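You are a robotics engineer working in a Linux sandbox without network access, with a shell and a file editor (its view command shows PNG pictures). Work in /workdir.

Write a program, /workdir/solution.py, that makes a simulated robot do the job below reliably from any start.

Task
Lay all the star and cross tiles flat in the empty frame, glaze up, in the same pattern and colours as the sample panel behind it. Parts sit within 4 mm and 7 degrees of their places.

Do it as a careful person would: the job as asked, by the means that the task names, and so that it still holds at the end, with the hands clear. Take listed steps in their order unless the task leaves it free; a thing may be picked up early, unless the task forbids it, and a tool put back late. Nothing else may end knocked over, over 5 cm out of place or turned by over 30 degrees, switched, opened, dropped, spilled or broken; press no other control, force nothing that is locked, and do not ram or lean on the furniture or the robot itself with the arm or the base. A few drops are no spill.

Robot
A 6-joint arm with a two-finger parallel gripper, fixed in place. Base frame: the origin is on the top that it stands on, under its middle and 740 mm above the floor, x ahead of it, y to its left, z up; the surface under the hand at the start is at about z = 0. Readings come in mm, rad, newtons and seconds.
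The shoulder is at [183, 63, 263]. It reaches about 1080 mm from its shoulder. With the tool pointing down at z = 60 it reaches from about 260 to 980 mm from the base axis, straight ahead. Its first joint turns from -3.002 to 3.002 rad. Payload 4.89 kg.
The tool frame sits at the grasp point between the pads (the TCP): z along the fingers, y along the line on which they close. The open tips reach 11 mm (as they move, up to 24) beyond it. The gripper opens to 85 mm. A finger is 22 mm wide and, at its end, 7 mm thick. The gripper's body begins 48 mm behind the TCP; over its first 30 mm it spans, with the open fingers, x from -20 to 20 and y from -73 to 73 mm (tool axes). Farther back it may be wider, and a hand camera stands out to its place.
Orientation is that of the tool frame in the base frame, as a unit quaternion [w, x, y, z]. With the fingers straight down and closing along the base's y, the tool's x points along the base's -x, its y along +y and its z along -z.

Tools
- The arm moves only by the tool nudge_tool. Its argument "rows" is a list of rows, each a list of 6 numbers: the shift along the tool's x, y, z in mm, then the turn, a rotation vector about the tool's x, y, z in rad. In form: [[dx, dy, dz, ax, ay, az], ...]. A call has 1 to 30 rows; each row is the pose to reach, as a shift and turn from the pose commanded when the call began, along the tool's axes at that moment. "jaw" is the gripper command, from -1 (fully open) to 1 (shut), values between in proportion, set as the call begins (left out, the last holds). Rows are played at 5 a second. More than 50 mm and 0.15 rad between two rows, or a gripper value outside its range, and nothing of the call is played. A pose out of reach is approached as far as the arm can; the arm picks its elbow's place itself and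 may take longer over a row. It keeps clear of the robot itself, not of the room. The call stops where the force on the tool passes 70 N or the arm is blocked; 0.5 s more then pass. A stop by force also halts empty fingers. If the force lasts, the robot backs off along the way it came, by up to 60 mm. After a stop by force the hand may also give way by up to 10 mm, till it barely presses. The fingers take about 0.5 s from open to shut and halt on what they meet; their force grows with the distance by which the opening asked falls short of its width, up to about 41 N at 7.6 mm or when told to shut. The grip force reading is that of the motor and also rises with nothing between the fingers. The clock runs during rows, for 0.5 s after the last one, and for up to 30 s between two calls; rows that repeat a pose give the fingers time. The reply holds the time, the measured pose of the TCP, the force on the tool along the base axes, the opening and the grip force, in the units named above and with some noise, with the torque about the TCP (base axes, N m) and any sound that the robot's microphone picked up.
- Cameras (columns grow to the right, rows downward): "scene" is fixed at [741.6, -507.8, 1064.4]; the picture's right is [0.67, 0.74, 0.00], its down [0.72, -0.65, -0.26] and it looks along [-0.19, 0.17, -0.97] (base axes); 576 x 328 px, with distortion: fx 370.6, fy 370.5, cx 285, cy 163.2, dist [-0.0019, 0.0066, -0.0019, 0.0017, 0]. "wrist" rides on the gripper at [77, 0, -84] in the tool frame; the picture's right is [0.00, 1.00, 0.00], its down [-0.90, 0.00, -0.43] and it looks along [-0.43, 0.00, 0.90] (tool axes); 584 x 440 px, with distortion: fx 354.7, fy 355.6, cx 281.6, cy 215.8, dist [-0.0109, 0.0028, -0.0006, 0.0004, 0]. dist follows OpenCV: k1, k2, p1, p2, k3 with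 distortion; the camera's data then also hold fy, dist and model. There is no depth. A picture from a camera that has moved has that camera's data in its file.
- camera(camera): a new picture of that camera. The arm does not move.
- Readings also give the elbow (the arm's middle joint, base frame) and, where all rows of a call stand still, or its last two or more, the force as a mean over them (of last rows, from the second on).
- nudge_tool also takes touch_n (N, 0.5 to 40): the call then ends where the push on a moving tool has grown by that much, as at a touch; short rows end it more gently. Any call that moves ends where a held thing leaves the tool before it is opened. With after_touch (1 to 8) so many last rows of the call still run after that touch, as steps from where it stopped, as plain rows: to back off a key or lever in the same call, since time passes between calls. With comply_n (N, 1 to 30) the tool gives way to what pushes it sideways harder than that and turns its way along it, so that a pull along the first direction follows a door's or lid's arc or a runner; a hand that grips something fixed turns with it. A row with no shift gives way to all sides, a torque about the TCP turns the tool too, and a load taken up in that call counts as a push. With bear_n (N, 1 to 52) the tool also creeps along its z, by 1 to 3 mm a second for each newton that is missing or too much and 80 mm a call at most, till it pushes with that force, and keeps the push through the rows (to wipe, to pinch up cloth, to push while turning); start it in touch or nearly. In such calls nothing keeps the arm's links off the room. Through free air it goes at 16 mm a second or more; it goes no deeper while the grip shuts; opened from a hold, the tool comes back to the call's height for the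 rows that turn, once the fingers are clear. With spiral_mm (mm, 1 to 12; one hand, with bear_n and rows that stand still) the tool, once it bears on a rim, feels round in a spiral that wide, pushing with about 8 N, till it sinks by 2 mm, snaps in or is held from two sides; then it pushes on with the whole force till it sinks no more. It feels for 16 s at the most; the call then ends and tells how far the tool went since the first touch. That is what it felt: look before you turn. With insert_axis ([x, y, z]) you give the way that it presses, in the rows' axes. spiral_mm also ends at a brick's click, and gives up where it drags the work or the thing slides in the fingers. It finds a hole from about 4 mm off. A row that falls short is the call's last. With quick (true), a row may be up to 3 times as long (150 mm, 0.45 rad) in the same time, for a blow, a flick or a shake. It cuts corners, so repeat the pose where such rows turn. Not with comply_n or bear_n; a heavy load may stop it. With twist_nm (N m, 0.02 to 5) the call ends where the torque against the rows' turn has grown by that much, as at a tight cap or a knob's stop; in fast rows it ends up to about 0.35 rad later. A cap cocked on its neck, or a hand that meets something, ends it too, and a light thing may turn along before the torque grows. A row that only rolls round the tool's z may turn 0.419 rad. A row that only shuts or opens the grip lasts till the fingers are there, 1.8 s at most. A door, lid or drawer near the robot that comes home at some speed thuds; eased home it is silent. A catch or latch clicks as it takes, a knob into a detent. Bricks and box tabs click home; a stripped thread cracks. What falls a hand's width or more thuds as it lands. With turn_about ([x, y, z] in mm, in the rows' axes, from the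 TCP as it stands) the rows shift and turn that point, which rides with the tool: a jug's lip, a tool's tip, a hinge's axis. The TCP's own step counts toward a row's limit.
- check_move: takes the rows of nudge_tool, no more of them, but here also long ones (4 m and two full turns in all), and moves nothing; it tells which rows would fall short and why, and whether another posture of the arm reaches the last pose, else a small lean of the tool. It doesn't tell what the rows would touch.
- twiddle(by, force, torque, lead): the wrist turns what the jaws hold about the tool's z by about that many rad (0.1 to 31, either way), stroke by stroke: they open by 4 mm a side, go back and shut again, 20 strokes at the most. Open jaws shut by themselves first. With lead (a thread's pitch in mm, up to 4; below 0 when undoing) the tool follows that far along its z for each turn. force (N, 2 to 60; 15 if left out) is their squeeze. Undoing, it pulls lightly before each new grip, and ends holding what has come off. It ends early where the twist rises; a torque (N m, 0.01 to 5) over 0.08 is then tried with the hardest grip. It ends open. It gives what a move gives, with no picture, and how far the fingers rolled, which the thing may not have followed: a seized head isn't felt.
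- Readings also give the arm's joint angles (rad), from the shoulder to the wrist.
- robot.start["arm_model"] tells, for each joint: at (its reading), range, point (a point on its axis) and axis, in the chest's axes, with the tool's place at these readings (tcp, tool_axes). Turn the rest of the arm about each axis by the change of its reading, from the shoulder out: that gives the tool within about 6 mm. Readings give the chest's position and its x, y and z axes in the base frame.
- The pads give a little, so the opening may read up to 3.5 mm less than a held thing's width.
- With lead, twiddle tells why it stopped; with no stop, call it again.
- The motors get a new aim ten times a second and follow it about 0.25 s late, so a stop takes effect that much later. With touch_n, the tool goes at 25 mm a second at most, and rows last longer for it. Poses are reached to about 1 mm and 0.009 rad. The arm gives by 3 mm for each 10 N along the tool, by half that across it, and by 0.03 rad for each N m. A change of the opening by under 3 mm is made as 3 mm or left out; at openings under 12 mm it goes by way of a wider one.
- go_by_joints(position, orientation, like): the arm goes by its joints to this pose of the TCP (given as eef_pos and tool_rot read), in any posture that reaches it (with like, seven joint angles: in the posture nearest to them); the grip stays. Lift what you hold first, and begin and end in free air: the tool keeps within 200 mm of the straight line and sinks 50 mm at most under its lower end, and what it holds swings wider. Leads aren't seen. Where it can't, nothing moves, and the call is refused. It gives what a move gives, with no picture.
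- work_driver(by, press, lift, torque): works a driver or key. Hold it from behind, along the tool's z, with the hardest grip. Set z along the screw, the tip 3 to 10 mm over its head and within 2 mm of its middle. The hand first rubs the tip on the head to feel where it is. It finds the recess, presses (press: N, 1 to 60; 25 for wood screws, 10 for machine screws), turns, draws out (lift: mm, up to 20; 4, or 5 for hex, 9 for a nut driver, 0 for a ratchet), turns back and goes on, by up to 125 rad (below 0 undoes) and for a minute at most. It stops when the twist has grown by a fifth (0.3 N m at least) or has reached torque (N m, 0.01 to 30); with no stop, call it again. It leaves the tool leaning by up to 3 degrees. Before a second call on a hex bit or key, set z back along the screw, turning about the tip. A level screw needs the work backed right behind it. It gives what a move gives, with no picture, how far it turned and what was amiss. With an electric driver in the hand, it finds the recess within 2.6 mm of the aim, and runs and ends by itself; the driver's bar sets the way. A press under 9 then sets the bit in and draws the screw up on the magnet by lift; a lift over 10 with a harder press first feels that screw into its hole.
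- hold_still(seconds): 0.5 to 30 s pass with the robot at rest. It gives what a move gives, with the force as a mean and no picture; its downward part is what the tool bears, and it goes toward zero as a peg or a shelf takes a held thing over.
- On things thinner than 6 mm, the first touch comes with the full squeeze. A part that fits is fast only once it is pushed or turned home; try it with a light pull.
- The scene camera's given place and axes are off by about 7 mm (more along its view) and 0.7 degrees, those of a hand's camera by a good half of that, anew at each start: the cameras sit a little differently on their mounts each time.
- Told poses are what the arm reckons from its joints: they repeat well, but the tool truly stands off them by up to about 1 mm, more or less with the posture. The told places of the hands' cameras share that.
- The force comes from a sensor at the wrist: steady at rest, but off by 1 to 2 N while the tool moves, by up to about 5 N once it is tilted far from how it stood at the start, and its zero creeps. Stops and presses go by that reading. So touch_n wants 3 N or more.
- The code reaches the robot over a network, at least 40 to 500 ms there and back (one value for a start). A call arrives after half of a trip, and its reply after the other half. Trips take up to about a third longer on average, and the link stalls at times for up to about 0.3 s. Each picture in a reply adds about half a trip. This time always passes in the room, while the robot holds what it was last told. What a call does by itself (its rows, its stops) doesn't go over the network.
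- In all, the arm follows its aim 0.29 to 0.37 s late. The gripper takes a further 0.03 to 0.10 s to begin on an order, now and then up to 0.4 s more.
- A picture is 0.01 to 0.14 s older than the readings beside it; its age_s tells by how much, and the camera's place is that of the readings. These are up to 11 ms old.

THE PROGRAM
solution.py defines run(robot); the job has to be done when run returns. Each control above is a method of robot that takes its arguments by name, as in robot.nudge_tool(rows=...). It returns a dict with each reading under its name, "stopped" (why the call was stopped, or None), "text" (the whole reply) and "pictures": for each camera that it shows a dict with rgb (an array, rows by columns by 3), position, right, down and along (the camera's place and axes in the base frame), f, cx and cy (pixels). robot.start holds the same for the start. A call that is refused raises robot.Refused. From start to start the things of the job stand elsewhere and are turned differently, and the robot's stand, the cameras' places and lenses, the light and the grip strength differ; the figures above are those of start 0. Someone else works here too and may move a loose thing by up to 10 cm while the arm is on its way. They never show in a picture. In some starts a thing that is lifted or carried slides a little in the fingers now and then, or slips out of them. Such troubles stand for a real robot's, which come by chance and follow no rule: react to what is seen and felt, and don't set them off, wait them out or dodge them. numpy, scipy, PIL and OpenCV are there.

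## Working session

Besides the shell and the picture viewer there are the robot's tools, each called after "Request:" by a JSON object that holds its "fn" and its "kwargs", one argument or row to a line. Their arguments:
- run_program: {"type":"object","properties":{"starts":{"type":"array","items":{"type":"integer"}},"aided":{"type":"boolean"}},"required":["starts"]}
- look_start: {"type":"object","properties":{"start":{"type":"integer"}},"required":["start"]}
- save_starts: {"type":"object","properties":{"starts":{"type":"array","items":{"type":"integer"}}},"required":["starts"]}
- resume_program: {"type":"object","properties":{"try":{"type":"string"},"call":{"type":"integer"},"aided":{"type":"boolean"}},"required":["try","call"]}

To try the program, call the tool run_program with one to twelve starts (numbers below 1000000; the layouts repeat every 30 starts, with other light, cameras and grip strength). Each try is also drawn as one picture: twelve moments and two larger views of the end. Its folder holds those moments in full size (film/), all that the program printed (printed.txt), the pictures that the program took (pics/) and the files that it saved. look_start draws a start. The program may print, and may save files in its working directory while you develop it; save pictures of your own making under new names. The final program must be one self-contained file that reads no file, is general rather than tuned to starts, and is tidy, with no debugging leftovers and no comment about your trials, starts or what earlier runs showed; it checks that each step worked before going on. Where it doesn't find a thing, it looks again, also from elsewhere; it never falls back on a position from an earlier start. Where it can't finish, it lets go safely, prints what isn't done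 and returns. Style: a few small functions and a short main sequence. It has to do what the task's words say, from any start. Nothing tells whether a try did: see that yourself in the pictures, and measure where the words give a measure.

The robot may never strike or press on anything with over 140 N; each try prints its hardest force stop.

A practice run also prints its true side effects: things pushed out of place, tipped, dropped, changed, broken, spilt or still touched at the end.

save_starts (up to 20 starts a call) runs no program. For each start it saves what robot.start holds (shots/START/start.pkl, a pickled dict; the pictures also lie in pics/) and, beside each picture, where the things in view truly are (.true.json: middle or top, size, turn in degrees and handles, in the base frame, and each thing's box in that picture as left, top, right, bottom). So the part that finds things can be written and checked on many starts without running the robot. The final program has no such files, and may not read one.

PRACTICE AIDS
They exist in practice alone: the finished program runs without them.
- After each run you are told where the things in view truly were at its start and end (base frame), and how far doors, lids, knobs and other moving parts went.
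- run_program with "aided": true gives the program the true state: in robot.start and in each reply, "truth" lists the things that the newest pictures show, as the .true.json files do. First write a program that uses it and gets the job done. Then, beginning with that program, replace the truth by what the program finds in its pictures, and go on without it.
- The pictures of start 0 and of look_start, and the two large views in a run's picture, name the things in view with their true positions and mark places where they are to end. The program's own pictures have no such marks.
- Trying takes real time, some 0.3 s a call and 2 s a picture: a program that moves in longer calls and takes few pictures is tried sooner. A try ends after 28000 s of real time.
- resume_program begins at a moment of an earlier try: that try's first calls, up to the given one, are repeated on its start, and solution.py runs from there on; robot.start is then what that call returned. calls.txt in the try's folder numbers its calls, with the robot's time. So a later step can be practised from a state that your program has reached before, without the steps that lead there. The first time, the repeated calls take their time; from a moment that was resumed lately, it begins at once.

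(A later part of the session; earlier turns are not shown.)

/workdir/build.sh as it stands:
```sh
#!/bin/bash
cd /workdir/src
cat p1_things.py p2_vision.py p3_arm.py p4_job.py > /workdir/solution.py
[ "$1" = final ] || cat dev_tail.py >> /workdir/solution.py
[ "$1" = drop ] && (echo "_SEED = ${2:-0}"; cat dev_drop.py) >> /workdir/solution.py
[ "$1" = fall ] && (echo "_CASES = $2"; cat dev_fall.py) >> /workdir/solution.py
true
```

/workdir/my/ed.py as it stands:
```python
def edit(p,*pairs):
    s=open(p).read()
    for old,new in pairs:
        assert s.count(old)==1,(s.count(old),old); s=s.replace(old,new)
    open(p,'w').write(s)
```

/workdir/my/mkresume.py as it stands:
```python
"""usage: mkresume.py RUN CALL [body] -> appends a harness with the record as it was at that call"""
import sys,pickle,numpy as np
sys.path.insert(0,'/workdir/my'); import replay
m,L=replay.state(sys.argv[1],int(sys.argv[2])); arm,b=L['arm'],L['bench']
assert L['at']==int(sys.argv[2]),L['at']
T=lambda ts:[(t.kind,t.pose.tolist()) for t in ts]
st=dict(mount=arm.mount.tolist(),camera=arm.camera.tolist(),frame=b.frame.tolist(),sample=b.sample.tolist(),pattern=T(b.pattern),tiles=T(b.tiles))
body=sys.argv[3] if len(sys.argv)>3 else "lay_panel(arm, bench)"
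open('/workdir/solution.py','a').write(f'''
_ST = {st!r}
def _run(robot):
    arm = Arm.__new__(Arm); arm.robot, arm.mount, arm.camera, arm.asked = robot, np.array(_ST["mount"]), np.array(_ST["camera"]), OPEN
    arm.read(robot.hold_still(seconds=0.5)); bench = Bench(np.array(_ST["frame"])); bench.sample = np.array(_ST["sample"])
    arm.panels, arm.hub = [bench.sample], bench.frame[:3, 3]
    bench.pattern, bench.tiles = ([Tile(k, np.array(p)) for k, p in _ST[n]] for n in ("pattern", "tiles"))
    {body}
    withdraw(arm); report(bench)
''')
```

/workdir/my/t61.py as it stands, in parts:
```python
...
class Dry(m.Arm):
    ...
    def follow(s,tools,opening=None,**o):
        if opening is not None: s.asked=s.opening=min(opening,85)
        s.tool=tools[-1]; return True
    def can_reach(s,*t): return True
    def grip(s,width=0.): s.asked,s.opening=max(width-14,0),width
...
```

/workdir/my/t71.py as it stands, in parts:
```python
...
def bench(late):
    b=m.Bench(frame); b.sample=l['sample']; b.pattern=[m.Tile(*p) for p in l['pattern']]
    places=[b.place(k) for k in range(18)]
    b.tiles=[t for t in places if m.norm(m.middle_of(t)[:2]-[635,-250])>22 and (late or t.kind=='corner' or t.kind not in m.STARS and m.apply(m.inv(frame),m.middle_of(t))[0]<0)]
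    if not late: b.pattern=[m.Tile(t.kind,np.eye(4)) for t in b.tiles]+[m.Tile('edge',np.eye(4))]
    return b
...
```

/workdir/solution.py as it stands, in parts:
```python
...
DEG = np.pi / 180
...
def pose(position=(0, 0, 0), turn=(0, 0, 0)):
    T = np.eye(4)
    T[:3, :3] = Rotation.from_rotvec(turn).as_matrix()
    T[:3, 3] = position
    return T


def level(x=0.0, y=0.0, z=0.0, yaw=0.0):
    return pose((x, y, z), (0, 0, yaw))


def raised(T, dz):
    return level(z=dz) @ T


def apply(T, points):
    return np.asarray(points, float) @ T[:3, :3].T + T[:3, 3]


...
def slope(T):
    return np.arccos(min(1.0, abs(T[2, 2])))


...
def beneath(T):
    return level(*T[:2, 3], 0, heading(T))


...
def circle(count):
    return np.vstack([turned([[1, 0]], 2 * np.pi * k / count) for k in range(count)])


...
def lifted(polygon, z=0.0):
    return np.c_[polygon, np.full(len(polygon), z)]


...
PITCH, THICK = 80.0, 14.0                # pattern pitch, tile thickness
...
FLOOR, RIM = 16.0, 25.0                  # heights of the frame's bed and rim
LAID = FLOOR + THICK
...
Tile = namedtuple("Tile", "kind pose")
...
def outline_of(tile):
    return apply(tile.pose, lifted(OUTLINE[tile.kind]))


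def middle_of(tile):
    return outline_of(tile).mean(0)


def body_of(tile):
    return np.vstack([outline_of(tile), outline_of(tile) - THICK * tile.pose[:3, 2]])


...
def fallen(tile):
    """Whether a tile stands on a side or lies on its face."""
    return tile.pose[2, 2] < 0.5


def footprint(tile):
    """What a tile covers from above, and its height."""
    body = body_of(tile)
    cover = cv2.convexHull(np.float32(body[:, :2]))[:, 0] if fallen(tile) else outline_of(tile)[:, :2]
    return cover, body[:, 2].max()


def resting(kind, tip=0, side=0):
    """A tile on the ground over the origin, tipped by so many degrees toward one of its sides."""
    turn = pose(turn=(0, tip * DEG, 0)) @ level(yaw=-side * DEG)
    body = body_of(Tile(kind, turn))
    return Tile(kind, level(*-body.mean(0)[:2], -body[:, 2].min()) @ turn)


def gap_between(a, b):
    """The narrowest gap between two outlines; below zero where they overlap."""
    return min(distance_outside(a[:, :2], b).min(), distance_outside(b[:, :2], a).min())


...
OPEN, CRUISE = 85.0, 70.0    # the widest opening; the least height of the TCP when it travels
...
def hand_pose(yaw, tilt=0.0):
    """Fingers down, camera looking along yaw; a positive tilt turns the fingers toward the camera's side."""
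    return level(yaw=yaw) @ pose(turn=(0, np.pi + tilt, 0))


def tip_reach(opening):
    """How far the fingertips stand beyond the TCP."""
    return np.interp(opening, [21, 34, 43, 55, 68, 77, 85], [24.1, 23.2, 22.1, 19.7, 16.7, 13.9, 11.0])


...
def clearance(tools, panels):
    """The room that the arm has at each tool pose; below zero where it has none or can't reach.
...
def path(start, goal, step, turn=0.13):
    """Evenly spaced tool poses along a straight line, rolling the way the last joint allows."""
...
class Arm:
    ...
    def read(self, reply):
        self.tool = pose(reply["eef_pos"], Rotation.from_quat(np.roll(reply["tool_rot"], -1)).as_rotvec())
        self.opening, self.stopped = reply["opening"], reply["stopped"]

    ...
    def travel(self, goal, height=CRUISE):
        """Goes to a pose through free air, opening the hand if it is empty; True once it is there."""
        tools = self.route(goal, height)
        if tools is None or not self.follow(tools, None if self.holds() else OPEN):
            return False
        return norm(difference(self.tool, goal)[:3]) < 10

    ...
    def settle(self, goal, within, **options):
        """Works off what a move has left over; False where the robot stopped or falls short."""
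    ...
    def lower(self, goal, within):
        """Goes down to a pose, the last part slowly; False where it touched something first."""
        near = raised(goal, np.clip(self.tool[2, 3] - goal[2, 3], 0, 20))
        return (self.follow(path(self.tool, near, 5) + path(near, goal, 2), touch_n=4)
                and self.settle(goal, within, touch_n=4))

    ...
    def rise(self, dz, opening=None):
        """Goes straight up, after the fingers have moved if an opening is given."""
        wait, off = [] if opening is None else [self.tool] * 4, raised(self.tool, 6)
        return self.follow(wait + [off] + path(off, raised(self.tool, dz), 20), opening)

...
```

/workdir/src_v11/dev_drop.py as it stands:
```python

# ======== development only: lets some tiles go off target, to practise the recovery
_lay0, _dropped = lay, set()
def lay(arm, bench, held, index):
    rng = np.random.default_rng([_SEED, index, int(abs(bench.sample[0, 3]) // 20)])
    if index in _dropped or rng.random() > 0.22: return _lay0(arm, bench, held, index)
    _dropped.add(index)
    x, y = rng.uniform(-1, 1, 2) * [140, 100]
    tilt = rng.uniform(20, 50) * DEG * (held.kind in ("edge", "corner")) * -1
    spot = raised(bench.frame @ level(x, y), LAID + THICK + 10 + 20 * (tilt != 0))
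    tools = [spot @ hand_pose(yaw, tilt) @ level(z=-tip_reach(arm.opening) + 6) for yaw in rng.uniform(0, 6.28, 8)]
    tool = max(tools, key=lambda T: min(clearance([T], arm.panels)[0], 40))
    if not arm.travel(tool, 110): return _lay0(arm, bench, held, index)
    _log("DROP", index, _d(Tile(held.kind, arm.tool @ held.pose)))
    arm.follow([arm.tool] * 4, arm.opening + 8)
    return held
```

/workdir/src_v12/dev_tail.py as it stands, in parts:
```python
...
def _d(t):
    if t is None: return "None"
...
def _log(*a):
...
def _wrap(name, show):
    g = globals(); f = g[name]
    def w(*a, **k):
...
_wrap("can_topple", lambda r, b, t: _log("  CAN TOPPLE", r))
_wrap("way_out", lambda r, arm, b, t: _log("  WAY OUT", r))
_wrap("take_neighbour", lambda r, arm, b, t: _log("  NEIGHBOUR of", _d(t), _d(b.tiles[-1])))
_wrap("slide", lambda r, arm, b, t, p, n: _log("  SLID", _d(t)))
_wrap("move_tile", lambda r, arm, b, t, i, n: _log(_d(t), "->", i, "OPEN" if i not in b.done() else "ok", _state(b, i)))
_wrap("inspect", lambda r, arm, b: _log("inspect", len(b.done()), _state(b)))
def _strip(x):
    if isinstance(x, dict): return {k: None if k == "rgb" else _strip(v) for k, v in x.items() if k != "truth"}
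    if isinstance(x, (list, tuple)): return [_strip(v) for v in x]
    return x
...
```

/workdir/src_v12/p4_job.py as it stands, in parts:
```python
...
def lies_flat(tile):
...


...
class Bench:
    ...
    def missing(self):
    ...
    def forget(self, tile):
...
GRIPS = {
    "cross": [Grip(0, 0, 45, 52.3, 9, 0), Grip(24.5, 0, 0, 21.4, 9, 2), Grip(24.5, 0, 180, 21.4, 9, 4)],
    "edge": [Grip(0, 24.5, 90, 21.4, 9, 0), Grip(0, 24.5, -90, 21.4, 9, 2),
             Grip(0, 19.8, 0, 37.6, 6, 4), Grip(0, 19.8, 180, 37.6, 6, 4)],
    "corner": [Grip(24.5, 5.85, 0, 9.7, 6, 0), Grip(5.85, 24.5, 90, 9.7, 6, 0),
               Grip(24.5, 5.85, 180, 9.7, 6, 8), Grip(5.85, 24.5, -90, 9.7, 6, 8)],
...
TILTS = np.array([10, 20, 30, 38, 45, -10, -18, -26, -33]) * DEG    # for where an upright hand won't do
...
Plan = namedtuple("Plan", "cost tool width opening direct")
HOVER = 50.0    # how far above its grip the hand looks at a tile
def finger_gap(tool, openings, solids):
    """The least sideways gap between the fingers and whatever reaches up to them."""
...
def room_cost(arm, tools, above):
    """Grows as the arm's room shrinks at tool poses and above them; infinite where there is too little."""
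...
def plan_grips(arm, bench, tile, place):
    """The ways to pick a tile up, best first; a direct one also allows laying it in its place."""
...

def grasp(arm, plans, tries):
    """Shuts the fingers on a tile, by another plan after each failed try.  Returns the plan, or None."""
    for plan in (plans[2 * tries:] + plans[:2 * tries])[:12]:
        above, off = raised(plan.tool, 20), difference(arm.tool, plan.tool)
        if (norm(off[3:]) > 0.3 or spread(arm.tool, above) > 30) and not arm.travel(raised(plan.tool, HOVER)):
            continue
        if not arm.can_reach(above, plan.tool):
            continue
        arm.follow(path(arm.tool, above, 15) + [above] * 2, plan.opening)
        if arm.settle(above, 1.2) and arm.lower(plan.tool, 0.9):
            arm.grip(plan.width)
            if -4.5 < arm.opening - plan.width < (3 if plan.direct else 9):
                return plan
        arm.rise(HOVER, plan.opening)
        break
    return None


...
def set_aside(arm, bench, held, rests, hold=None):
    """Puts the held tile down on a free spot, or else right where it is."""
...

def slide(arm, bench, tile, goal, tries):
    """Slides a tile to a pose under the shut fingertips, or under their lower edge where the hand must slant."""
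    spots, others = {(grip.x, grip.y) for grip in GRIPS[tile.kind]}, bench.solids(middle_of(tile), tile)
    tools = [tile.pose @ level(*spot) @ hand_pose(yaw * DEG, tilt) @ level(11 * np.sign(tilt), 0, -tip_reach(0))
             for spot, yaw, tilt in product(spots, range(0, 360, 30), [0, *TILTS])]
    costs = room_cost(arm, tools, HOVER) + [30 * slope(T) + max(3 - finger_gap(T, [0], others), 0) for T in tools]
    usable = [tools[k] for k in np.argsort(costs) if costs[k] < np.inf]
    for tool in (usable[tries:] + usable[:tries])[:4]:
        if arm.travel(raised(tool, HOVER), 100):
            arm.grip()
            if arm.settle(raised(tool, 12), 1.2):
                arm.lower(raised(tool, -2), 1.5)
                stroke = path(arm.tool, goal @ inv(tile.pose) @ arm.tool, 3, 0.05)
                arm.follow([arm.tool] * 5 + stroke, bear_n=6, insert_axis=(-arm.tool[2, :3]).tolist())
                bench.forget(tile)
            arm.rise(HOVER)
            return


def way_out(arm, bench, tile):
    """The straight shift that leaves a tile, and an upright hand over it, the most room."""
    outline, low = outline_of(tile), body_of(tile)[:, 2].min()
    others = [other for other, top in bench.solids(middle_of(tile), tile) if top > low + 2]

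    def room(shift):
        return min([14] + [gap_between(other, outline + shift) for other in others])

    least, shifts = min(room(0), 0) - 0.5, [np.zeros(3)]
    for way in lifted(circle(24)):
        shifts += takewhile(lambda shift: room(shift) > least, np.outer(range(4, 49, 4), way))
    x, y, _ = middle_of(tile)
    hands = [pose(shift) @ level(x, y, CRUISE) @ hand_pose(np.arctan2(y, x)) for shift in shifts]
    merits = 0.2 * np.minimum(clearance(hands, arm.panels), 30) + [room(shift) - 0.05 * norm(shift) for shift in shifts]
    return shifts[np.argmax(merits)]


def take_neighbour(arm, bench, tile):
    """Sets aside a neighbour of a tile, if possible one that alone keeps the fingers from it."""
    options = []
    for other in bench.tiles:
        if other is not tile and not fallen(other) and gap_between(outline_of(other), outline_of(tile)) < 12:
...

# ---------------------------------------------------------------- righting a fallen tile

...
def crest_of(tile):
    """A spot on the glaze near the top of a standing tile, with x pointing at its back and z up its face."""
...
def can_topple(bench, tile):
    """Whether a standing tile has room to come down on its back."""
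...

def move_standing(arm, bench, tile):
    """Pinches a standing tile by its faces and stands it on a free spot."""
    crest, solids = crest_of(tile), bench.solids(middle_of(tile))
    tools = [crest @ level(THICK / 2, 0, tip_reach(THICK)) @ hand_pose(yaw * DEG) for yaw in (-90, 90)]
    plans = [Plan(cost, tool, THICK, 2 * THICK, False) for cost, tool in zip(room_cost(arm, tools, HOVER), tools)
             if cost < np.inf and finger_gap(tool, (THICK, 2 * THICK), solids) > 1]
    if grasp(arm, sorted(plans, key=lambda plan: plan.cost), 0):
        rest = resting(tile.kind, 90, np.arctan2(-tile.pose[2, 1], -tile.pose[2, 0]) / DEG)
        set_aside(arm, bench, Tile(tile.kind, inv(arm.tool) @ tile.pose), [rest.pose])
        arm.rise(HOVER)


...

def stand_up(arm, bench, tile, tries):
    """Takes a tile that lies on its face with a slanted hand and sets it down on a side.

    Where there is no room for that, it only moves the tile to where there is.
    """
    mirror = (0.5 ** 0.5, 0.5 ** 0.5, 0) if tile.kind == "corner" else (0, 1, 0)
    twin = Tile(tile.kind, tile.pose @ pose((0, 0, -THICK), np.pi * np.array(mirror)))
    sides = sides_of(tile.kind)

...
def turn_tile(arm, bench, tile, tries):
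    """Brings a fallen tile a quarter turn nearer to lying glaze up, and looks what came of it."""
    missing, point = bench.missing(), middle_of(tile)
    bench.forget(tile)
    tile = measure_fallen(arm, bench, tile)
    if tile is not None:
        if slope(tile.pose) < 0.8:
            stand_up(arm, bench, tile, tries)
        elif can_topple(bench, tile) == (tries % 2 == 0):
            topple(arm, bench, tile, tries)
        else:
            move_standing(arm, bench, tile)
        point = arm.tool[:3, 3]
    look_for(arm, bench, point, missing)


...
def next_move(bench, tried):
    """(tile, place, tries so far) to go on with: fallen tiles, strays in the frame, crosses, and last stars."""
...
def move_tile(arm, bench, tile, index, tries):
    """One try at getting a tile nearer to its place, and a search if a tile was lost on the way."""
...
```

View /workdir/my/sheetA.png

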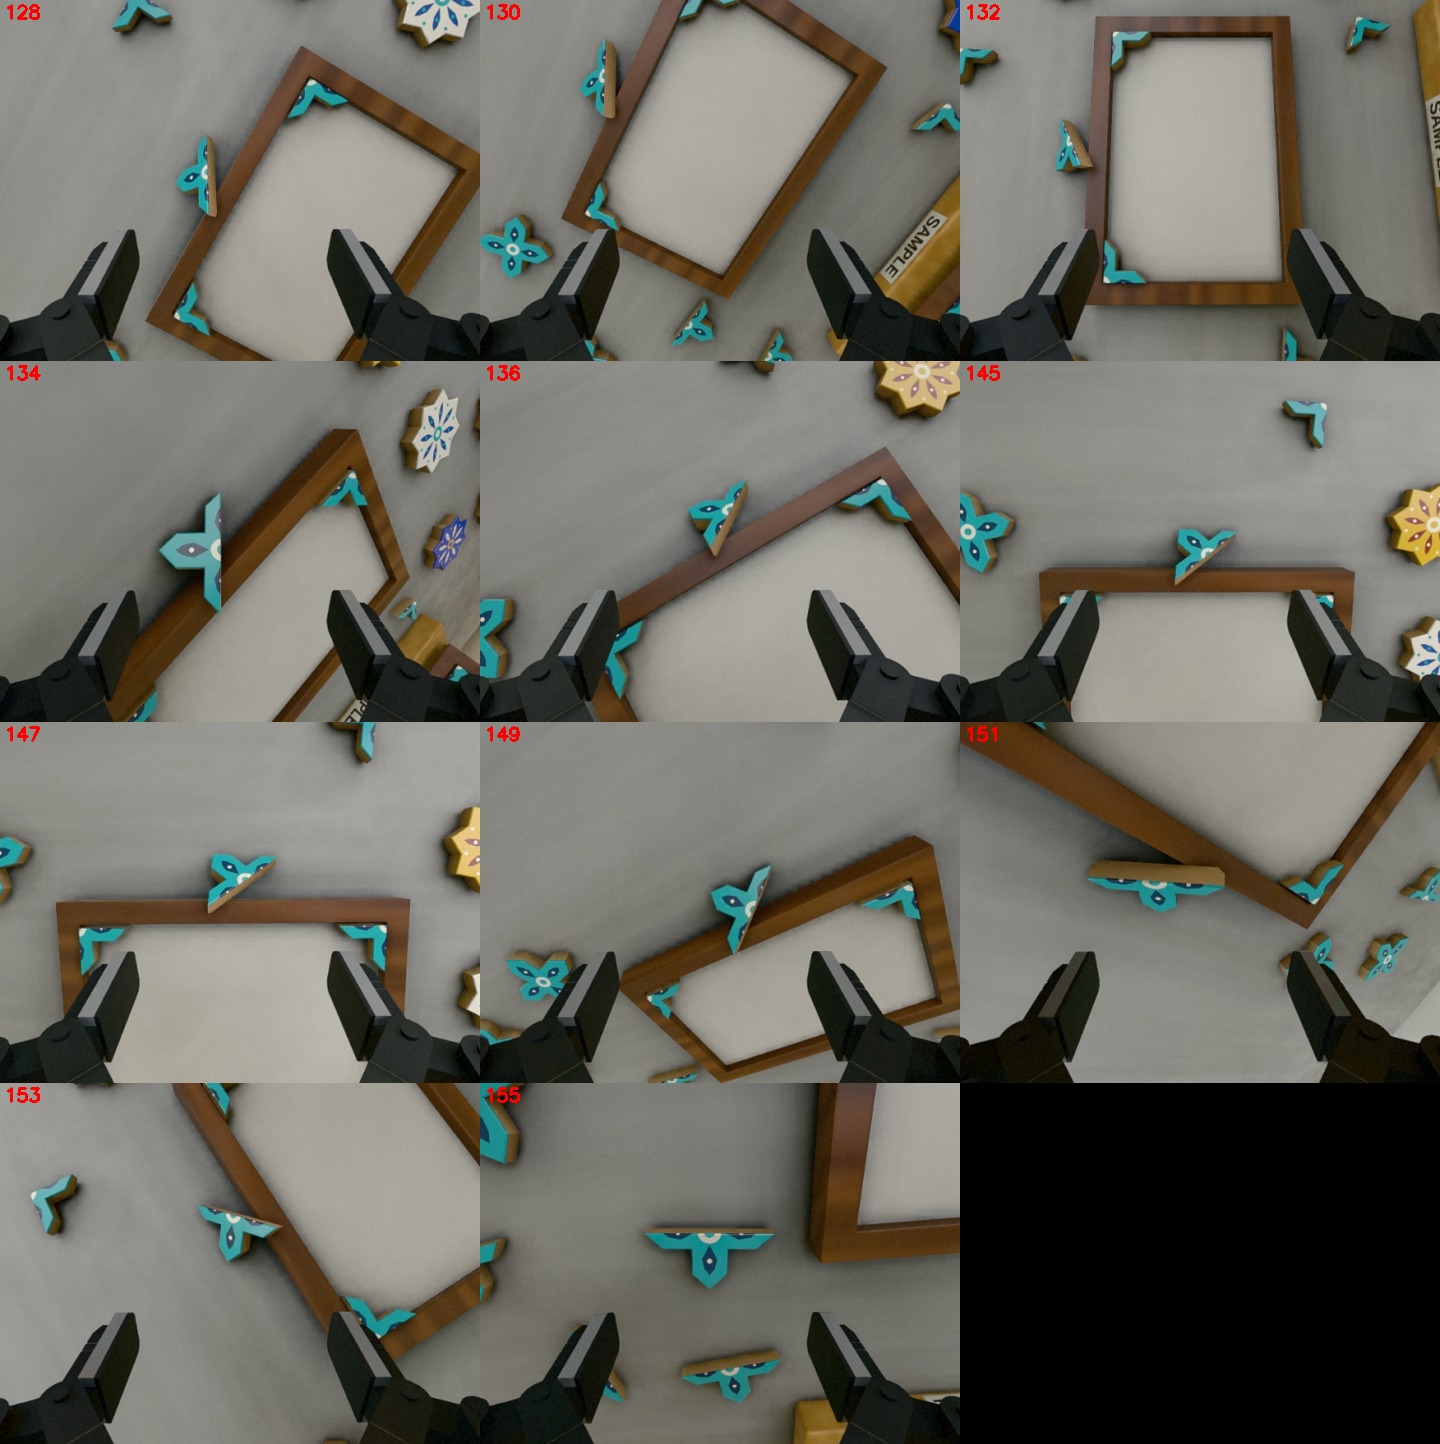

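View /workdir/my/sheetB.png

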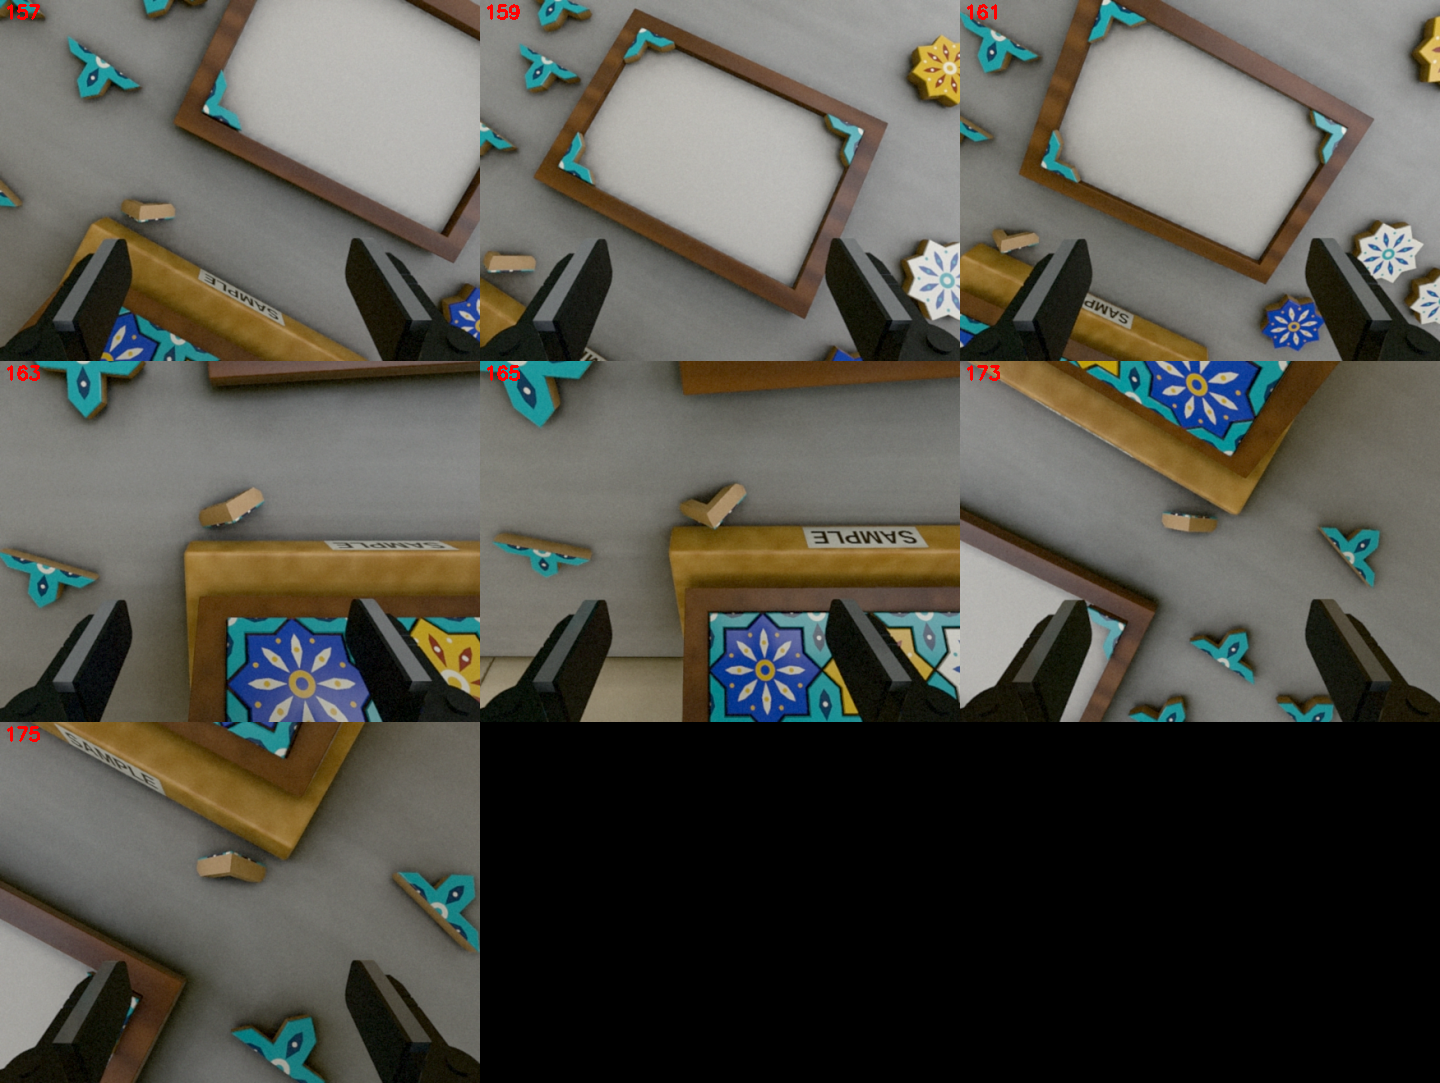

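```bash
cd /workdir && cp -r src src_v12b 2>/dev/null; cat > my/e13.py <<'EOF'
import sys; sys.path.insert(0,'/workdir/my')
from ed import edit
P='/workdir/src/p4_job.py'
s=open(P).read()
a=s.index("def slide(arm, bench, tile, goal, tries):"); b=s.index("# ---------------------------------------------------------------- righting a fallen tile")
s=s[:a]+'''def slide(arm, bench, tile, goal, tries):
    """Slides a tile to a pose under the shut fingertips, or under their lower edge where the hand must slant."""
    spots, others = {(grip.x, grip.y) for grip in GRIPS[tile.kind]}, bench.solids(middle_of(tile), tile)
    tools = [tile.pose @ level(*spot) @ hand_pose(yaw * DEG, tilt) @ level(11 * np.sign(tilt), 0, -tip_reach(0))
             for spot, yaw, tilt in product(spots, range(0, 360, 30), [0, *TILTS])]
    costs = room_cost(arm, tools, HOVER) + [30 * slope(T) + max(3 - finger_gap(T, [0], others), 0) for T in tools]
    for tool in in_turn([tools[k] for k in np.argsort(costs) if costs[k] < np.inf], tries)[:4]:
        if arm.travel(raised(tool, HOVER), 100):
            arm.grip()
            if arm.settle(raised(tool, 12), 1.2):
                arm.lower(raised(tool, -2), 1.5)
                stroke = path(arm.tool, goal @ inv(tile.pose) @ arm.tool, 3, 0.05)
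                arm.follow([arm.tool] * 5 + stroke, bear_n=6, insert_axis=(-arm.tool[2, :3]).tolist())
                bench.forget(tile)
            arm.rise(HOVER)
            return True
    return False


def push(arm, bench, tile, strokes, tries):
    """Pushes a tile with the shut fingertips along one of several strokes, each a (cost, start, end)."""
    hands = [(8 * abs(tilt), hand_pose(quarter * np.pi / 2, tilt) @ level(z=-tip_reach(0)))
             for quarter, tilt in product(range(4), [0, *TILTS])]
    costs, starts, ends = zip(*((cost + slant, start @ hand, end @ hand)
                                for (cost, start, end), (slant, hand) in product(strokes, hands)))
    costs += np.maximum(room_cost(arm, starts, HOVER), room_cost(arm, ends, HOVER))
    others = bench.solids(middle_of(tile), tile)
    gaps = ((k, min(finger_gap(T, [0], others) for T in np.linspace(starts[k], ends[k], 4)))
            for k in np.argsort(costs) if costs[k] < np.inf)
    clear = islice(((costs[k] + 3 * max(4 - gap, 0), k) for k, gap in gaps if gap > 0), 24)
    for _, k in in_turn(sorted(clear), tries)[:6]:
        if arm.travel(raised(starts[k], HOVER), 100) and arm.can_reach(starts[k], ends[k]):
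            arm.grip()
            if arm.lower(starts[k], 1.5):
                arm.follow(path(arm.tool, ends[k], 4), touch_n=5)
                bench.forget(tile)
            arm.rise(HOVER)
            return True
    return False


def ways_out(arm, bench, tile):
    """The straight shifts that leave a tile, and an upright hand over it, more room; the best first."""
    cover, low, (x, y, _) = lifted(footprint(tile)[0]), body_of(tile)[:, 2].min(), middle_of(tile)
    others = [other for other, top in bench.solids(middle_of(tile), tile) if top > low + 2]

    def room(shift):
        return min([14] + [gap_between(other, cover + shift) for other in others])

    def merit(shift):
        hand = pose(shift) @ level(x, y, CRUISE) @ hand_pose(np.arctan2(y, x))
        return 0.2 * min(clearance([hand], arm.panels)[0], 30) + room(shift) - 0.05 * norm(shift)

    least = min(room(0), 0) - 0.5
    shifts = [max(takewhile(lambda shift: room(shift) > least, np.outer(range(0, 49, 4), way)), key=merit)
              for way in lifted(circle(24))]
    return sorted(filter(np.any, shifts), key=merit, reverse=True)


def slide_out(arm, bench, tile, tries):
    shifts = ways_out(arm, bench, tile)
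    return bool(shifts) and slide(arm, bench, tile, pose(shifts[0]) @ tile.pose, tries)


def sweep_out(arm, bench, tile, tries):
    """Pushes a tile to where it has more room, as low down as the fingers get behind it."""
    strokes, heights = [], (5, FLOOR + 4, RIM + 3, LAID + 3)
    for (rank, shift), height in product(enumerate(ways_out(arm, bench, tile)), heights):
        way = level(yaw=np.arctan2(shift[1], shift[0]))
        body = apply(inv(way), body_of(tile))
        upper = body[body[:, 2] > height + 3]
        if len(upper):
            ends = body[:, 0].min() - 15, upper[:, 0].min() + norm(shift)
            strokes.append((rank / 2 + height / 8, *(way @ level(x, upper[:, 1].mean(), height) for x in ends)))
    return bool(strokes) and push(arm, bench, tile, strokes, tries)


def take_neighbour(arm, bench, tile, tries):
    """Sets aside a neighbour of a tile, if possible one that alone keeps the fingers from it."""
    options = []
    for other in bench.tiles:
        if other is not tile and not fallen(other) and gap_between(outline_of(other), outline_of(tile)) < 12:
            plans, without = plan_grips(arm, bench, other, other), copy(bench)
            without.forget(other)
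            if plans:
                options.append((plans[0].cost + 100 * (not plan_grips(arm, without, tile, tile)), other, plans))
    _, other, plans = min(options, key=lambda option: option[0], default=(0, None, []))
    if grasp(arm, plans, tries // 3):
        bench.forget(other)
        set_aside(arm, bench, Tile(other.kind, inv(arm.tool) @ other.pose), [resting(other.kind).pose])
    return bool(plans)


def attempt(means, arm, bench, tile, tries):
    """Works on a tile by the first of several means that there is room for; each returns whether there was."""
    for use in in_turn(means, tries):
        if use(arm, bench, tile, tries):
            return


def make_room(arm, bench, tile, tries):
    attempt([slide_out, take_neighbour, sweep_out], arm, bench, tile, tries)


'''+s[b:]
a=s.index("def move_standing("); b=s.index("def stand_up(")
s=s[:a]+'''def move_standing(arm, bench, tile, tries):
    """Pinches a standing tile by its faces and stands it on a free spot."""
    crest, solids = crest_of(tile), bench.solids(middle_of(tile))
    tools = [crest @ level(THICK / 2, 0, tip_reach(THICK)) @ hand_pose(yaw * DEG) for yaw in (-90, 90)]
    plans = [Plan(cost - play, tool, THICK, THICK + play, False)
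             for (cost, tool), play in product(zip(room_cost(arm, tools, HOVER), tools), (14, 7))
             if cost < np.inf and finger_gap(tool, (THICK, THICK + play), solids) > 1]
    if grasp(arm, sorted(plans, key=lambda plan: plan.cost), tries // 3):
        rest = resting(tile.kind, 90, np.arctan2(-tile.pose[2, 1], -tile.pose[2, 0]) / DEG)
        set_aside(arm, bench, Tile(tile.kind, inv(arm.tool) @ tile.pose), [rest.pose])
        arm.rise(HOVER)
    return bool(plans)


def topple(arm, bench, tile, tries):
    """Pushes a standing tile over onto its back, rising as it tips."""
    crest = crest_of(tile)
    face = raised(beneath(crest), crest[2, 3])
    return push(arm, bench, tile, [(0, face @ level(-21, 0, -3), face @ level(21, 0, 6))], tries)


'''+s[b:]
open(P,'w').write(s)
edit(P,
('''        elif can_topple(bench, tile) == (tries % 2 == 0):
            topple(arm, bench, tile, tries)
        else:
            move_standing(arm, bench, tile)
''','''        else:
            attempt([topple, move_standing, sweep_out], arm, bench, tile, tries + (not can_topple(bench, tile)))
'''),
('''def grasp(arm, plans, tries):
    """Shuts the fingers on a tile, by another plan after each failed try.  Returns the plan, or None."""
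    for plan in (plans[2 * tries:] + plans[:2 * tries])[:12]:
''','''def in_turn(options, tries):
    """The options, beginning with a later one after each failed try."""
    first = tries % max(len(options), 1)
    return options[first:] + options[:first]


def grasp(arm, plans, tries):
    """Shuts the fingers on a tile by the first plan that the arm can reach.  Returns the plan, or None."""
    for plan in in_turn(plans, 2 * tries)[:12]:
'''))
edit('/workdir/src/dev_tail.py',
('''_wrap("way_out", lambda r, arm, b, t: _log("  WAY OUT", r))
_wrap("take_neighbour", lambda r, arm, b, t: _log("  NEIGHBOUR of", _d(t), _d(b.tiles[-1])))
''','''_wrap("ways_out", lambda r, arm, b, t: _log("  WAYS OUT", len(r), r[:1]))
_wrap("take_neighbour", lambda r, arm, b, t, n: _log("  NEIGHBOUR", r, _d(b.tiles[-1])))
for _name in ("sweep_out", "topple", "move_standing"): _wrap(_name, lambda r, arm, b, t, n, _name=_name: _log("  " + _name.upper(), r, n, arm.tool[:3, 3]))
'''))
EOF
python3 my/e13.py && ./build.sh final && python3 my/lint.py; cp my/solution_final_v11.py solution.py; cat my/replay.py; cat my/t61.py; cat my/t78.out
```

```text
long matches 28
long stand_up 30
1782 lines
"""Replays a recorded run offline."""
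import pickle,sys,types,glob,cv2,numpy as np
class Refused(Exception): pass
class End(BaseException): pass
def record(d):
    start,calls=pickle.load(open(d+'/rec.pkl','rb'))
    files=sorted(glob.glob(d+'/pics/*.png'),key=lambda f:(int(f.split('/')[-1].split('_')[0]),f))
    rd=lambda f:cv2.imread(f)[:,:,::-1].copy()
    for f in files[:2]: start['pictures'][f.split('_')[-1][:-4]]['rgb']=rd(f)
    it=iter(files[2:])
    for name,k,out in calls:
        for p in (out.get('pictures') or {}).values():
            f=next(it,None)
            if f: p['rgb']=rd(f); p['file']=f
    def arr(p):
        for k in ('position','right','down','along','dist'): p[k]=np.array(p[k],float)
    for p in start['pictures'].values(): arr(p)
    for c in calls:
        for p in (c[2].get('pictures') or {}).values(): arr(p)
    return start,calls
class Fake:
    Refused=Refused
    def __init__(s,d,upto=None):
        s.start,s.calls=record(d); s.i=0; s.upto=upto or len(s.calls)
    def __getattr__(s,name):
        def f(**k):
            if s.i>=s.upto or s.calls[s.i][0]!=name: raise End(s.i)
            s.i+=1; return s.calls[s.i-1][2]
        return f
def load(src):
    m=types.ModuleType('sol'); exec(compile(open(src).read(),src,'exec'),m.__dict__); return m
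def state(d,upto,src=None,quiet=True):
    """(module, locals) at the moment the program asks for call upto+1"""
    m=load(src or d+'/solution.py')
    if quiet: m._log=lambda *a:None
    fake=Fake(d,upto)
    try: m.run(fake)
    except End as e:
        tb=e.__traceback__; L={'calls':fake.calls,'at':e.args[0]}
        while tb:
            L.update(tb.tb_frame.f_locals); tb=tb.tb_next
        return m,L
    return m,None
def view_at(m,arm,calls,c):
    p=calls[c-1][2]['pictures']['wrist']; tool=m.told_pose(p)@m.inv(arm.camera)
    op=[k[2]['opening'] for k in calls[:c] if 'opening' in k[2]][-1]
    return m.View(p,arm.mount,[m.apply(tool,b) for b in m.hand_bodies(op)])
def draw(v,pts=(),z=1.5,gamma=.75):
    im=cv2.resize(v.picture['rgb'][:,:,::-1],None,fx=z,fy=z,interpolation=cv2.INTER_CUBIC); im=np.uint8(255*(im/255.)**gamma)
    for P,col in pts:
        for px in (v.project(P) if P.shape[1]==3 else P): cv2.circle(im,tuple(np.int32(np.clip((px*z+(z-1)/2),-1e4,1e4)*16)),18,col,-1,shift=4)
    cs,_=cv2.findContours(cv2.resize(v.clear,None,fx=z,fy=z,interpolation=cv2.INTER_NEAREST),cv2.RETR_LIST,cv2.CHAIN_APPROX_NONE); cv2.drawContours(im,cs,-1,(255,0,255),1)
    return im
"""Kinematic dry run of stand_up on the state of start 50."""
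import sys,glob,json,cv2,numpy as np,time,pickle
sys.path.insert(0,'my'); import replay
from sheet import pics
from scipy.spatial.transform import Rotation
np.set_printoptions(suppress=True,precision=1,linewidth=220)
m=replay.load(sys.argv[1] if len(sys.argv)>1 else 'my/cur.py')
def pic(f):
    p=json.load(open(f[:-4]+'.json')); p['rgb']=cv2.imread(f)[:,:,::-1].copy()
    for k in ('position','right','down','along','dist'): p[k]=np.array(p[k],float)
    return p
camera=pickle.load(open('my/layouts.pkl','rb'))[0]['camera']
P=pics('runs/036_start50'); cs=sorted(P)
def tool_at(c): return m.told_pose(pic(P[c]))@m.inv(camera)
def view(c,mount=np.eye(4)):
    return m.View(pic(P[c]),mount,[m.apply(tool_at(c),b) for b in m.hand_bodies(85)])
class Dry(m.Arm):
    def __init__(s,tool,panels,hub):
        s.tool,s.panels,s.hub,s.asked,s.opening,s.stopped,s.camera,s.mount=tool,panels,hub,85,85,None,camera,np.eye(4); s.log=[]
    def follow(s,tools,opening=None,**o):
        if opening is not None: s.asked=s.opening=min(opening,85)
        s.tool=tools[-1]; return True
    def can_reach(s,*t): return True
    def grip(s,width=0.): s.asked,s.opening=max(width-14,0),width
    def sink(s): s.log.append('SINK')
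if __name__=='__main__':
    mount,frame,q=m.calibrate([view(c) for c in cs[:4]],m.level(290,-535,0,np.radians(-87)))
    b=m.Bench(frame); panel=m.spot_panel(view(cs[4],mount),m.sample_guesses(frame)[0]); b.sample=panel
    b.pattern=m.CROSS_PLACES+[m.Tile(*s) for s in zip(['white','yellow','blue','blue','yellow','white'],m.STAR_PLACES)]
    b.tiles=[m.Tile(k,m.level(x,y,14,np.radians(a))) for k,x,y,a in (('white',309,-179,7),('yellow',165,-314,0),('blue',420,-315,17),('blue',177,-209,17),('yellow',505,-204,17),('edge',294,-903,-96),('cross',150,-900,0),('cross',170,-770,0))]
    cases=[]
    for c in (186,214,242,270,299,326,354,381):
        vs=[b.unexplained(view(k,mount),True) for k in (c,c+2)]
        eye=vs[0].eye; ray=(tool_at(c)@camera)[:3,:3]@[0,-.1,1]; pt=eye+ray*(7-eye[2])/ray[2]
        t=max((m.fit_fallen(vs,t,0) for t in m.spot_fallen(vs[0],pt,70,['edge'])),key=lambda o:o[1])[0]
        cases.append((c,t.pose,tool_at(c+2)))
    pickle.dump((frame,panel,[(t.kind,t.pose) for t in b.tiles],cases),open('my/t61.pkl','wb'))
    bl=m.best_landing
    def best(*a,**k):
        r=bl(*a,**k); print('   landing',None if r is None else (r[0][:3,3],r[1][:3,3],r[1][:3,2]*10,m.clearance([r[1]],[panel]))); return r
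    m.best_landing=best
    for c,T,tool in cases:
        arm=Dry(tool,[panel],frame[:3,3]); t=m.Tile('edge',T); print(c,m.middle_of(t),round(m.heading(T)/m.DEG))
        g=m.grasp
        def gr(*a):
            p=g(*a); print('   plan',p and (round(p.cost,1),p.tool[:3,3],p.tool[:3,2]*10,m.clearance([p.tool],[panel]))); return p
        m.grasp=gr; t0=time.time(); bb=m.copy(b); bb.tiles=list(b.tiles); m.stand_up(arm,bb,t,0); m.grasp=g
        print('   ',arm.log,round(time.time()-t0,1))
('runs/045_start0', 15, 3, 525, 524)
```

```bash
cd /workdir && python3 - <<'EOF'
s=open('src/dev_tail.py').read()
s=s.replace("def _strip(x):",'''def _odd_only(arm, bench):
    tried = []
    for _ in range(10):
        odd = copy(bench); odd.tiles = [t for t in bench.tiles if not lies_flat(t)]; odd.done = bench.done
        move = next_move(odd, tried)
        if move is None: break
        tried.append(move[0])
        turn_tile(arm, bench, move[0], move[2]) if fallen(move[0]) else move_tile(arm, bench, *move)
    _log("ODD LEFT", [_d(t) for t in bench.tiles if not lies_flat(t)], dict(bench.missing()))
def _strip(x):''')
open('src/dev_tail.py','w').write(s)
EOF
./build.sh && time python3 my/mkresume.py runs/045_start0 128 "_odd_only(arm, bench)"; ls runs | tail -8
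```

```text
044_start29
044_start8
045_start0
045_start10
045_start15
045_start19
045_start26
045_start4
real	1m31.414s
user	1m18.234s
sys	0m0.292s
```

Request:
{"fn": "resume_program", "kwargs": {
  "try": "045_start0",
  "call": 128
}}

```text
start 0: the program ran to its end; ended at 516 s after 55 calls; force stops 0; side effects: none; picture: runs/046_start0/film.png
truly, at the start (base frame, mm): tile frame middle [542.0, -233.0, 13.0], turned 0.0 degrees; corner tile middle [417.0, -47.0, 7.0], turned -16.0 degrees; corner tile middle [498.0, -92.0, 7.0], turned 12.0 degrees; corner tile middle [571.0, -81.0, 7.0], turned 14.0 degrees; corner tile middle [634.0, -82.0, 7.0], turned -7.0 degrees; edge tile middle [754.0, -231.0, 7.0], turned -10.0 degrees; edge tile middle [743.0, -134.0, 7.0], turned -5.0 degrees; edge tile middle [732.0, -27.0, 7.0], turned 9.0 degrees; edge tile middle [851.0, -218.0, 7.0], turned 17.0 degrees; edge tile middle [900.0, -132.0, 7.0], turned 11.0 degrees; edge tile middle [849.0, -48.0, 7.0], turned -74.0 degrees; white star tile middle [187.0, -188.0, 7.0], turned -3.0 degrees; yellow star tile middle [328.0, -373.0, 7.0], turned -11.0 degrees; blue star tile middle [314.0, -84.0, 7.0], turned 9.0 degrees; blue star tile middle [187.0, -334.0, 7.0], turned -7.0 degrees; yellow star tile middle [201.0, -49.0, 7.0], turned -9.0 degrees
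truly, at the end (base frame, mm): tile frame middle [542.0, -233.0, 13.0], turned 0.0 degrees; corner tile middle [442.0, -294.0, 23.0], turned 0.0 degrees; corner tile middle [450.0, -460.0, 7.0], turned -3.0 degrees; corner tile middle [643.0, -293.0, 23.0], turned 90.0 degrees; edge tile middle [578.0, -425.0, 7.0], turned -148.0 degrees; edge tile middle [743.0, -134.0, 7.0], turned -5.0 degrees; edge tile middle [732.0, -27.0, 7.0], turned 9.0 degrees; edge tile middle [851.0, -218.0, 7.0], turned 17.0 degrees; edge tile middle [900.0, -132.0, 7.0], turned 11.0 degrees; edge tile middle [849.0, -48.0, 7.0], turned -74.0 degrees; white star tile middle [187.0, -188.0, 7.0], turned -3.0 degrees; yellow star tile middle [328.0, -373.0, 7.0], turned -11.0 degrees; blue star tile middle [314.0, -84.0, 7.0], turned 9.0 degrees; blue star tile middle [187.0, -334.0, 7.0], turned -7.0 degrees; yellow star tile middle [201.0, -49.0, 7.0], turned -9.0 degrees; white star tile middle [305.0, -247.0, 7.0], turned 17.0 degrees
Not done: these tiles aren't in their places: corner, corner, edge, edge, edge, edge, edge, edge, cross, cross, white, yellow, blue, blue, yellow, white
```

```bash
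cd /workdir; cat runs/046_start0/log.txt; ./build.sh && time python3 my/mkresume.py runs/045_start15 378 "_odd_only(arm, bench)"
```

```text
[5 371s] CLOSE edge@[ 532.3 -347.1   28. ] y-146.5 s43.4 -> edge@[ 532.3 -347.2   27.8] y-146.3 s43.3
[5 371s]   WAYS OUT 11 [array([-10. , -17.3,   0. ])]
[9 384s] STOP stopped in row 9: the force on the tool changed by as much as was asked; the commanded pose now lies on the ro [546.4, -372.2, 38.9] [-0.3, -0.6, 1.3] 0.0
[12 391s]   SLID edge@[ 532.3 -347.2   27.8] y-146.3 s43.3
[18 401s] LOOK_FOR [ 535.9 -388.7   77.9] {'edge': 1} -> {} ['corner@[ 430.1 -477.7   14. ] y-2.9 s0.0', 'edge@[ 533.8 -342.2   20.5] y-145.9 s27.6']
[18 401s] edge@[ 532.3 -347.1   28. ] y-146.5 s43.4 -> 8 OPEN 
[22 411s] CLOSE edge@[ 533.8 -342.2   20.5] y-145.9 s27.6 -> edge@[ 531.9 -346.2   28.1] y-146.7 s43.7
[22 411s]   grasp FAILED [ 600.3 -389.5  115.1]
[22 411s]   NEIGHBOUR False edge@[ 531.9 -346.2   28.1] y-146.7 s43.7
[22 411s]   WAYS OUT 11 [array([-10. , -17.3,   0. ])]
[28 428s]   SWEEP_OUT True 1 [ 554.3 -339.2  102.6]
[30 430s] LOOK_FOR [ 554.3 -339.2  102.6] {'edge': 1} -> {} ['edge@@[ 534.8 -357.5   45.7] low5.4 tip79 down-169 n-83']
[30 430s] edge@[ 533.8 -342.2   20.5] y-145.9 s27.6 -> 7 OPEN 1:2.2/0.5
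[34 442s] FALLEN edge@@[ 534.8 -357.5   45.7] low5.4 tip79 down-169 n-83 -> edge@@[ 538.4 -358.2   16. ] low-1.7 tip82 down47 n-81
[34 442s]   CAN TOPPLE False
[39 466s]   grasp cost -14.0 w 14.0 got 14.9 tilt 8 direct False [ 555.3 -348.9   65.2]
[42 477s]   set aside edge@@[ 572.4 -433.2   17.4] low0.5 tip90 down47 n-90
[43 479s]   MOVE_STANDING True 1 [ 590.1 -433.3  147.8]
[47 486s] FALLEN edge@@[ 572.4 -433.2   17.4] low0.5 tip90 down47 n-90 -> edge@@[ 572.8 -433.7   16.1] low-1.6 tip75 down46 n-97
[47 486s]   CAN TOPPLE True
[53 512s]   TOPPLE True 0 [ 591.6 -414.5  123.5]
[55 515s] LOOK_FOR [ 591.6 -414.5  123.5] {'edge': 1} -> {} ['edge@[ 567.9 -407.4   14. ] y-148.3 s0.0']
[55 515s] ODD LEFT [] {}
[55 515s] real 129 cpu 30
real	6m30.838s
user	5m57.241s
sys	0m0.288s
```

Request:
{"fn": "resume_program", "kwargs": {
  "try": "045_start15",
  "call": 378
}}

```text
start 15: the program ran to its end; ended at 1235 s after 94 calls; force stops 0; side effects: none; picture: runs/047_start15/film.png
truly, at the start (base frame, mm): tile frame middle [305.0, 528.0, 13.0], turned 93.0 degrees; corner tile middle [156.0, 403.0, 7.0], turned 104.0 degrees; corner tile middle [158.0, 487.0, 7.0], turned 98.0 degrees; corner tile middle [154.0, 570.0, 7.0], turned 107.0 degrees; corner tile middle [136.0, 677.0, 7.0], turned 98.0 degrees; edge tile middle [354.0, 757.0, 7.0], turned 96.0 degrees; edge tile middle [288.0, 727.0, 7.0], turned 90.0 degrees; edge tile middle [197.0, 742.0, 7.0], turned 85.0 degrees; edge tile middle [297.0, 905.0, 7.0], turned 91.0 degrees; edge tile middle [216.0, 849.0, 7.0], turned 74.0 degrees; edge tile middle [54.0, 794.0, 7.0], turned 72.0 degrees; white star tile middle [294.0, 187.0, 7.0], turned 90.0 degrees; yellow star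 tile middle [503.0, 362.0, 7.0], turned 81.0 degrees; blue star tile middle [179.0, 316.0, 7.0], turned 88.0 degrees; blue star tile middle [425.0, 170.0, 7.0], turned 66.0 degrees; yellow star tile middle [191.0, 164.0, 7.0], turned 106.0 degrees
truly, at the end (base frame, mm): tile frame middle [305.0, 528.0, 13.0], turned 93.0 degrees; corner tile middle [360.0, 632.0, 23.0], turned -177.0 degrees; corner tile middle [240.0, 626.0, 23.0], turned -86.0 degrees; corner tile middle [372.0, 431.0, 23.0], turned 94.0 degrees; edge tile middle [369.0, 491.0, 23.0], turned 93.0 degrees; edge tile middle [248.0, 485.0, 23.0], turned -87.0 degrees; edge tile middle [312.0, 427.0, 23.0], turned 3.0 degrees; edge tile middle [297.0, 905.0, 7.0], turned 91.0 degrees; edge tile middle [364.0, 571.0, 23.0], turned 93.0 degrees; edge tile middle [444.0, 575.0, 7.0], turned -11.0 degrees; white star tile middle [294.0, 187.0, 7.0], turned 90.0 degrees; yellow star tile middle [503.0, 362.0, 7.0], turned 81.0 degrees; blue star tile middle [179.0, 316.0, 7.0], turned 88.0 degrees; blue star tile middle [425.0, 170.0, 7.0], turned 66.0 degrees; yellow star tile middle [191.0, 164.0, 7.0], turned 106.0 degrees; white star tile middle [308.0, 283.0, 7.0], turned 93.0 degrees
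Not done: these tiles aren't in their places: corner, edge, edge, cross, white, yellow, blue, blue, yellow, white
```

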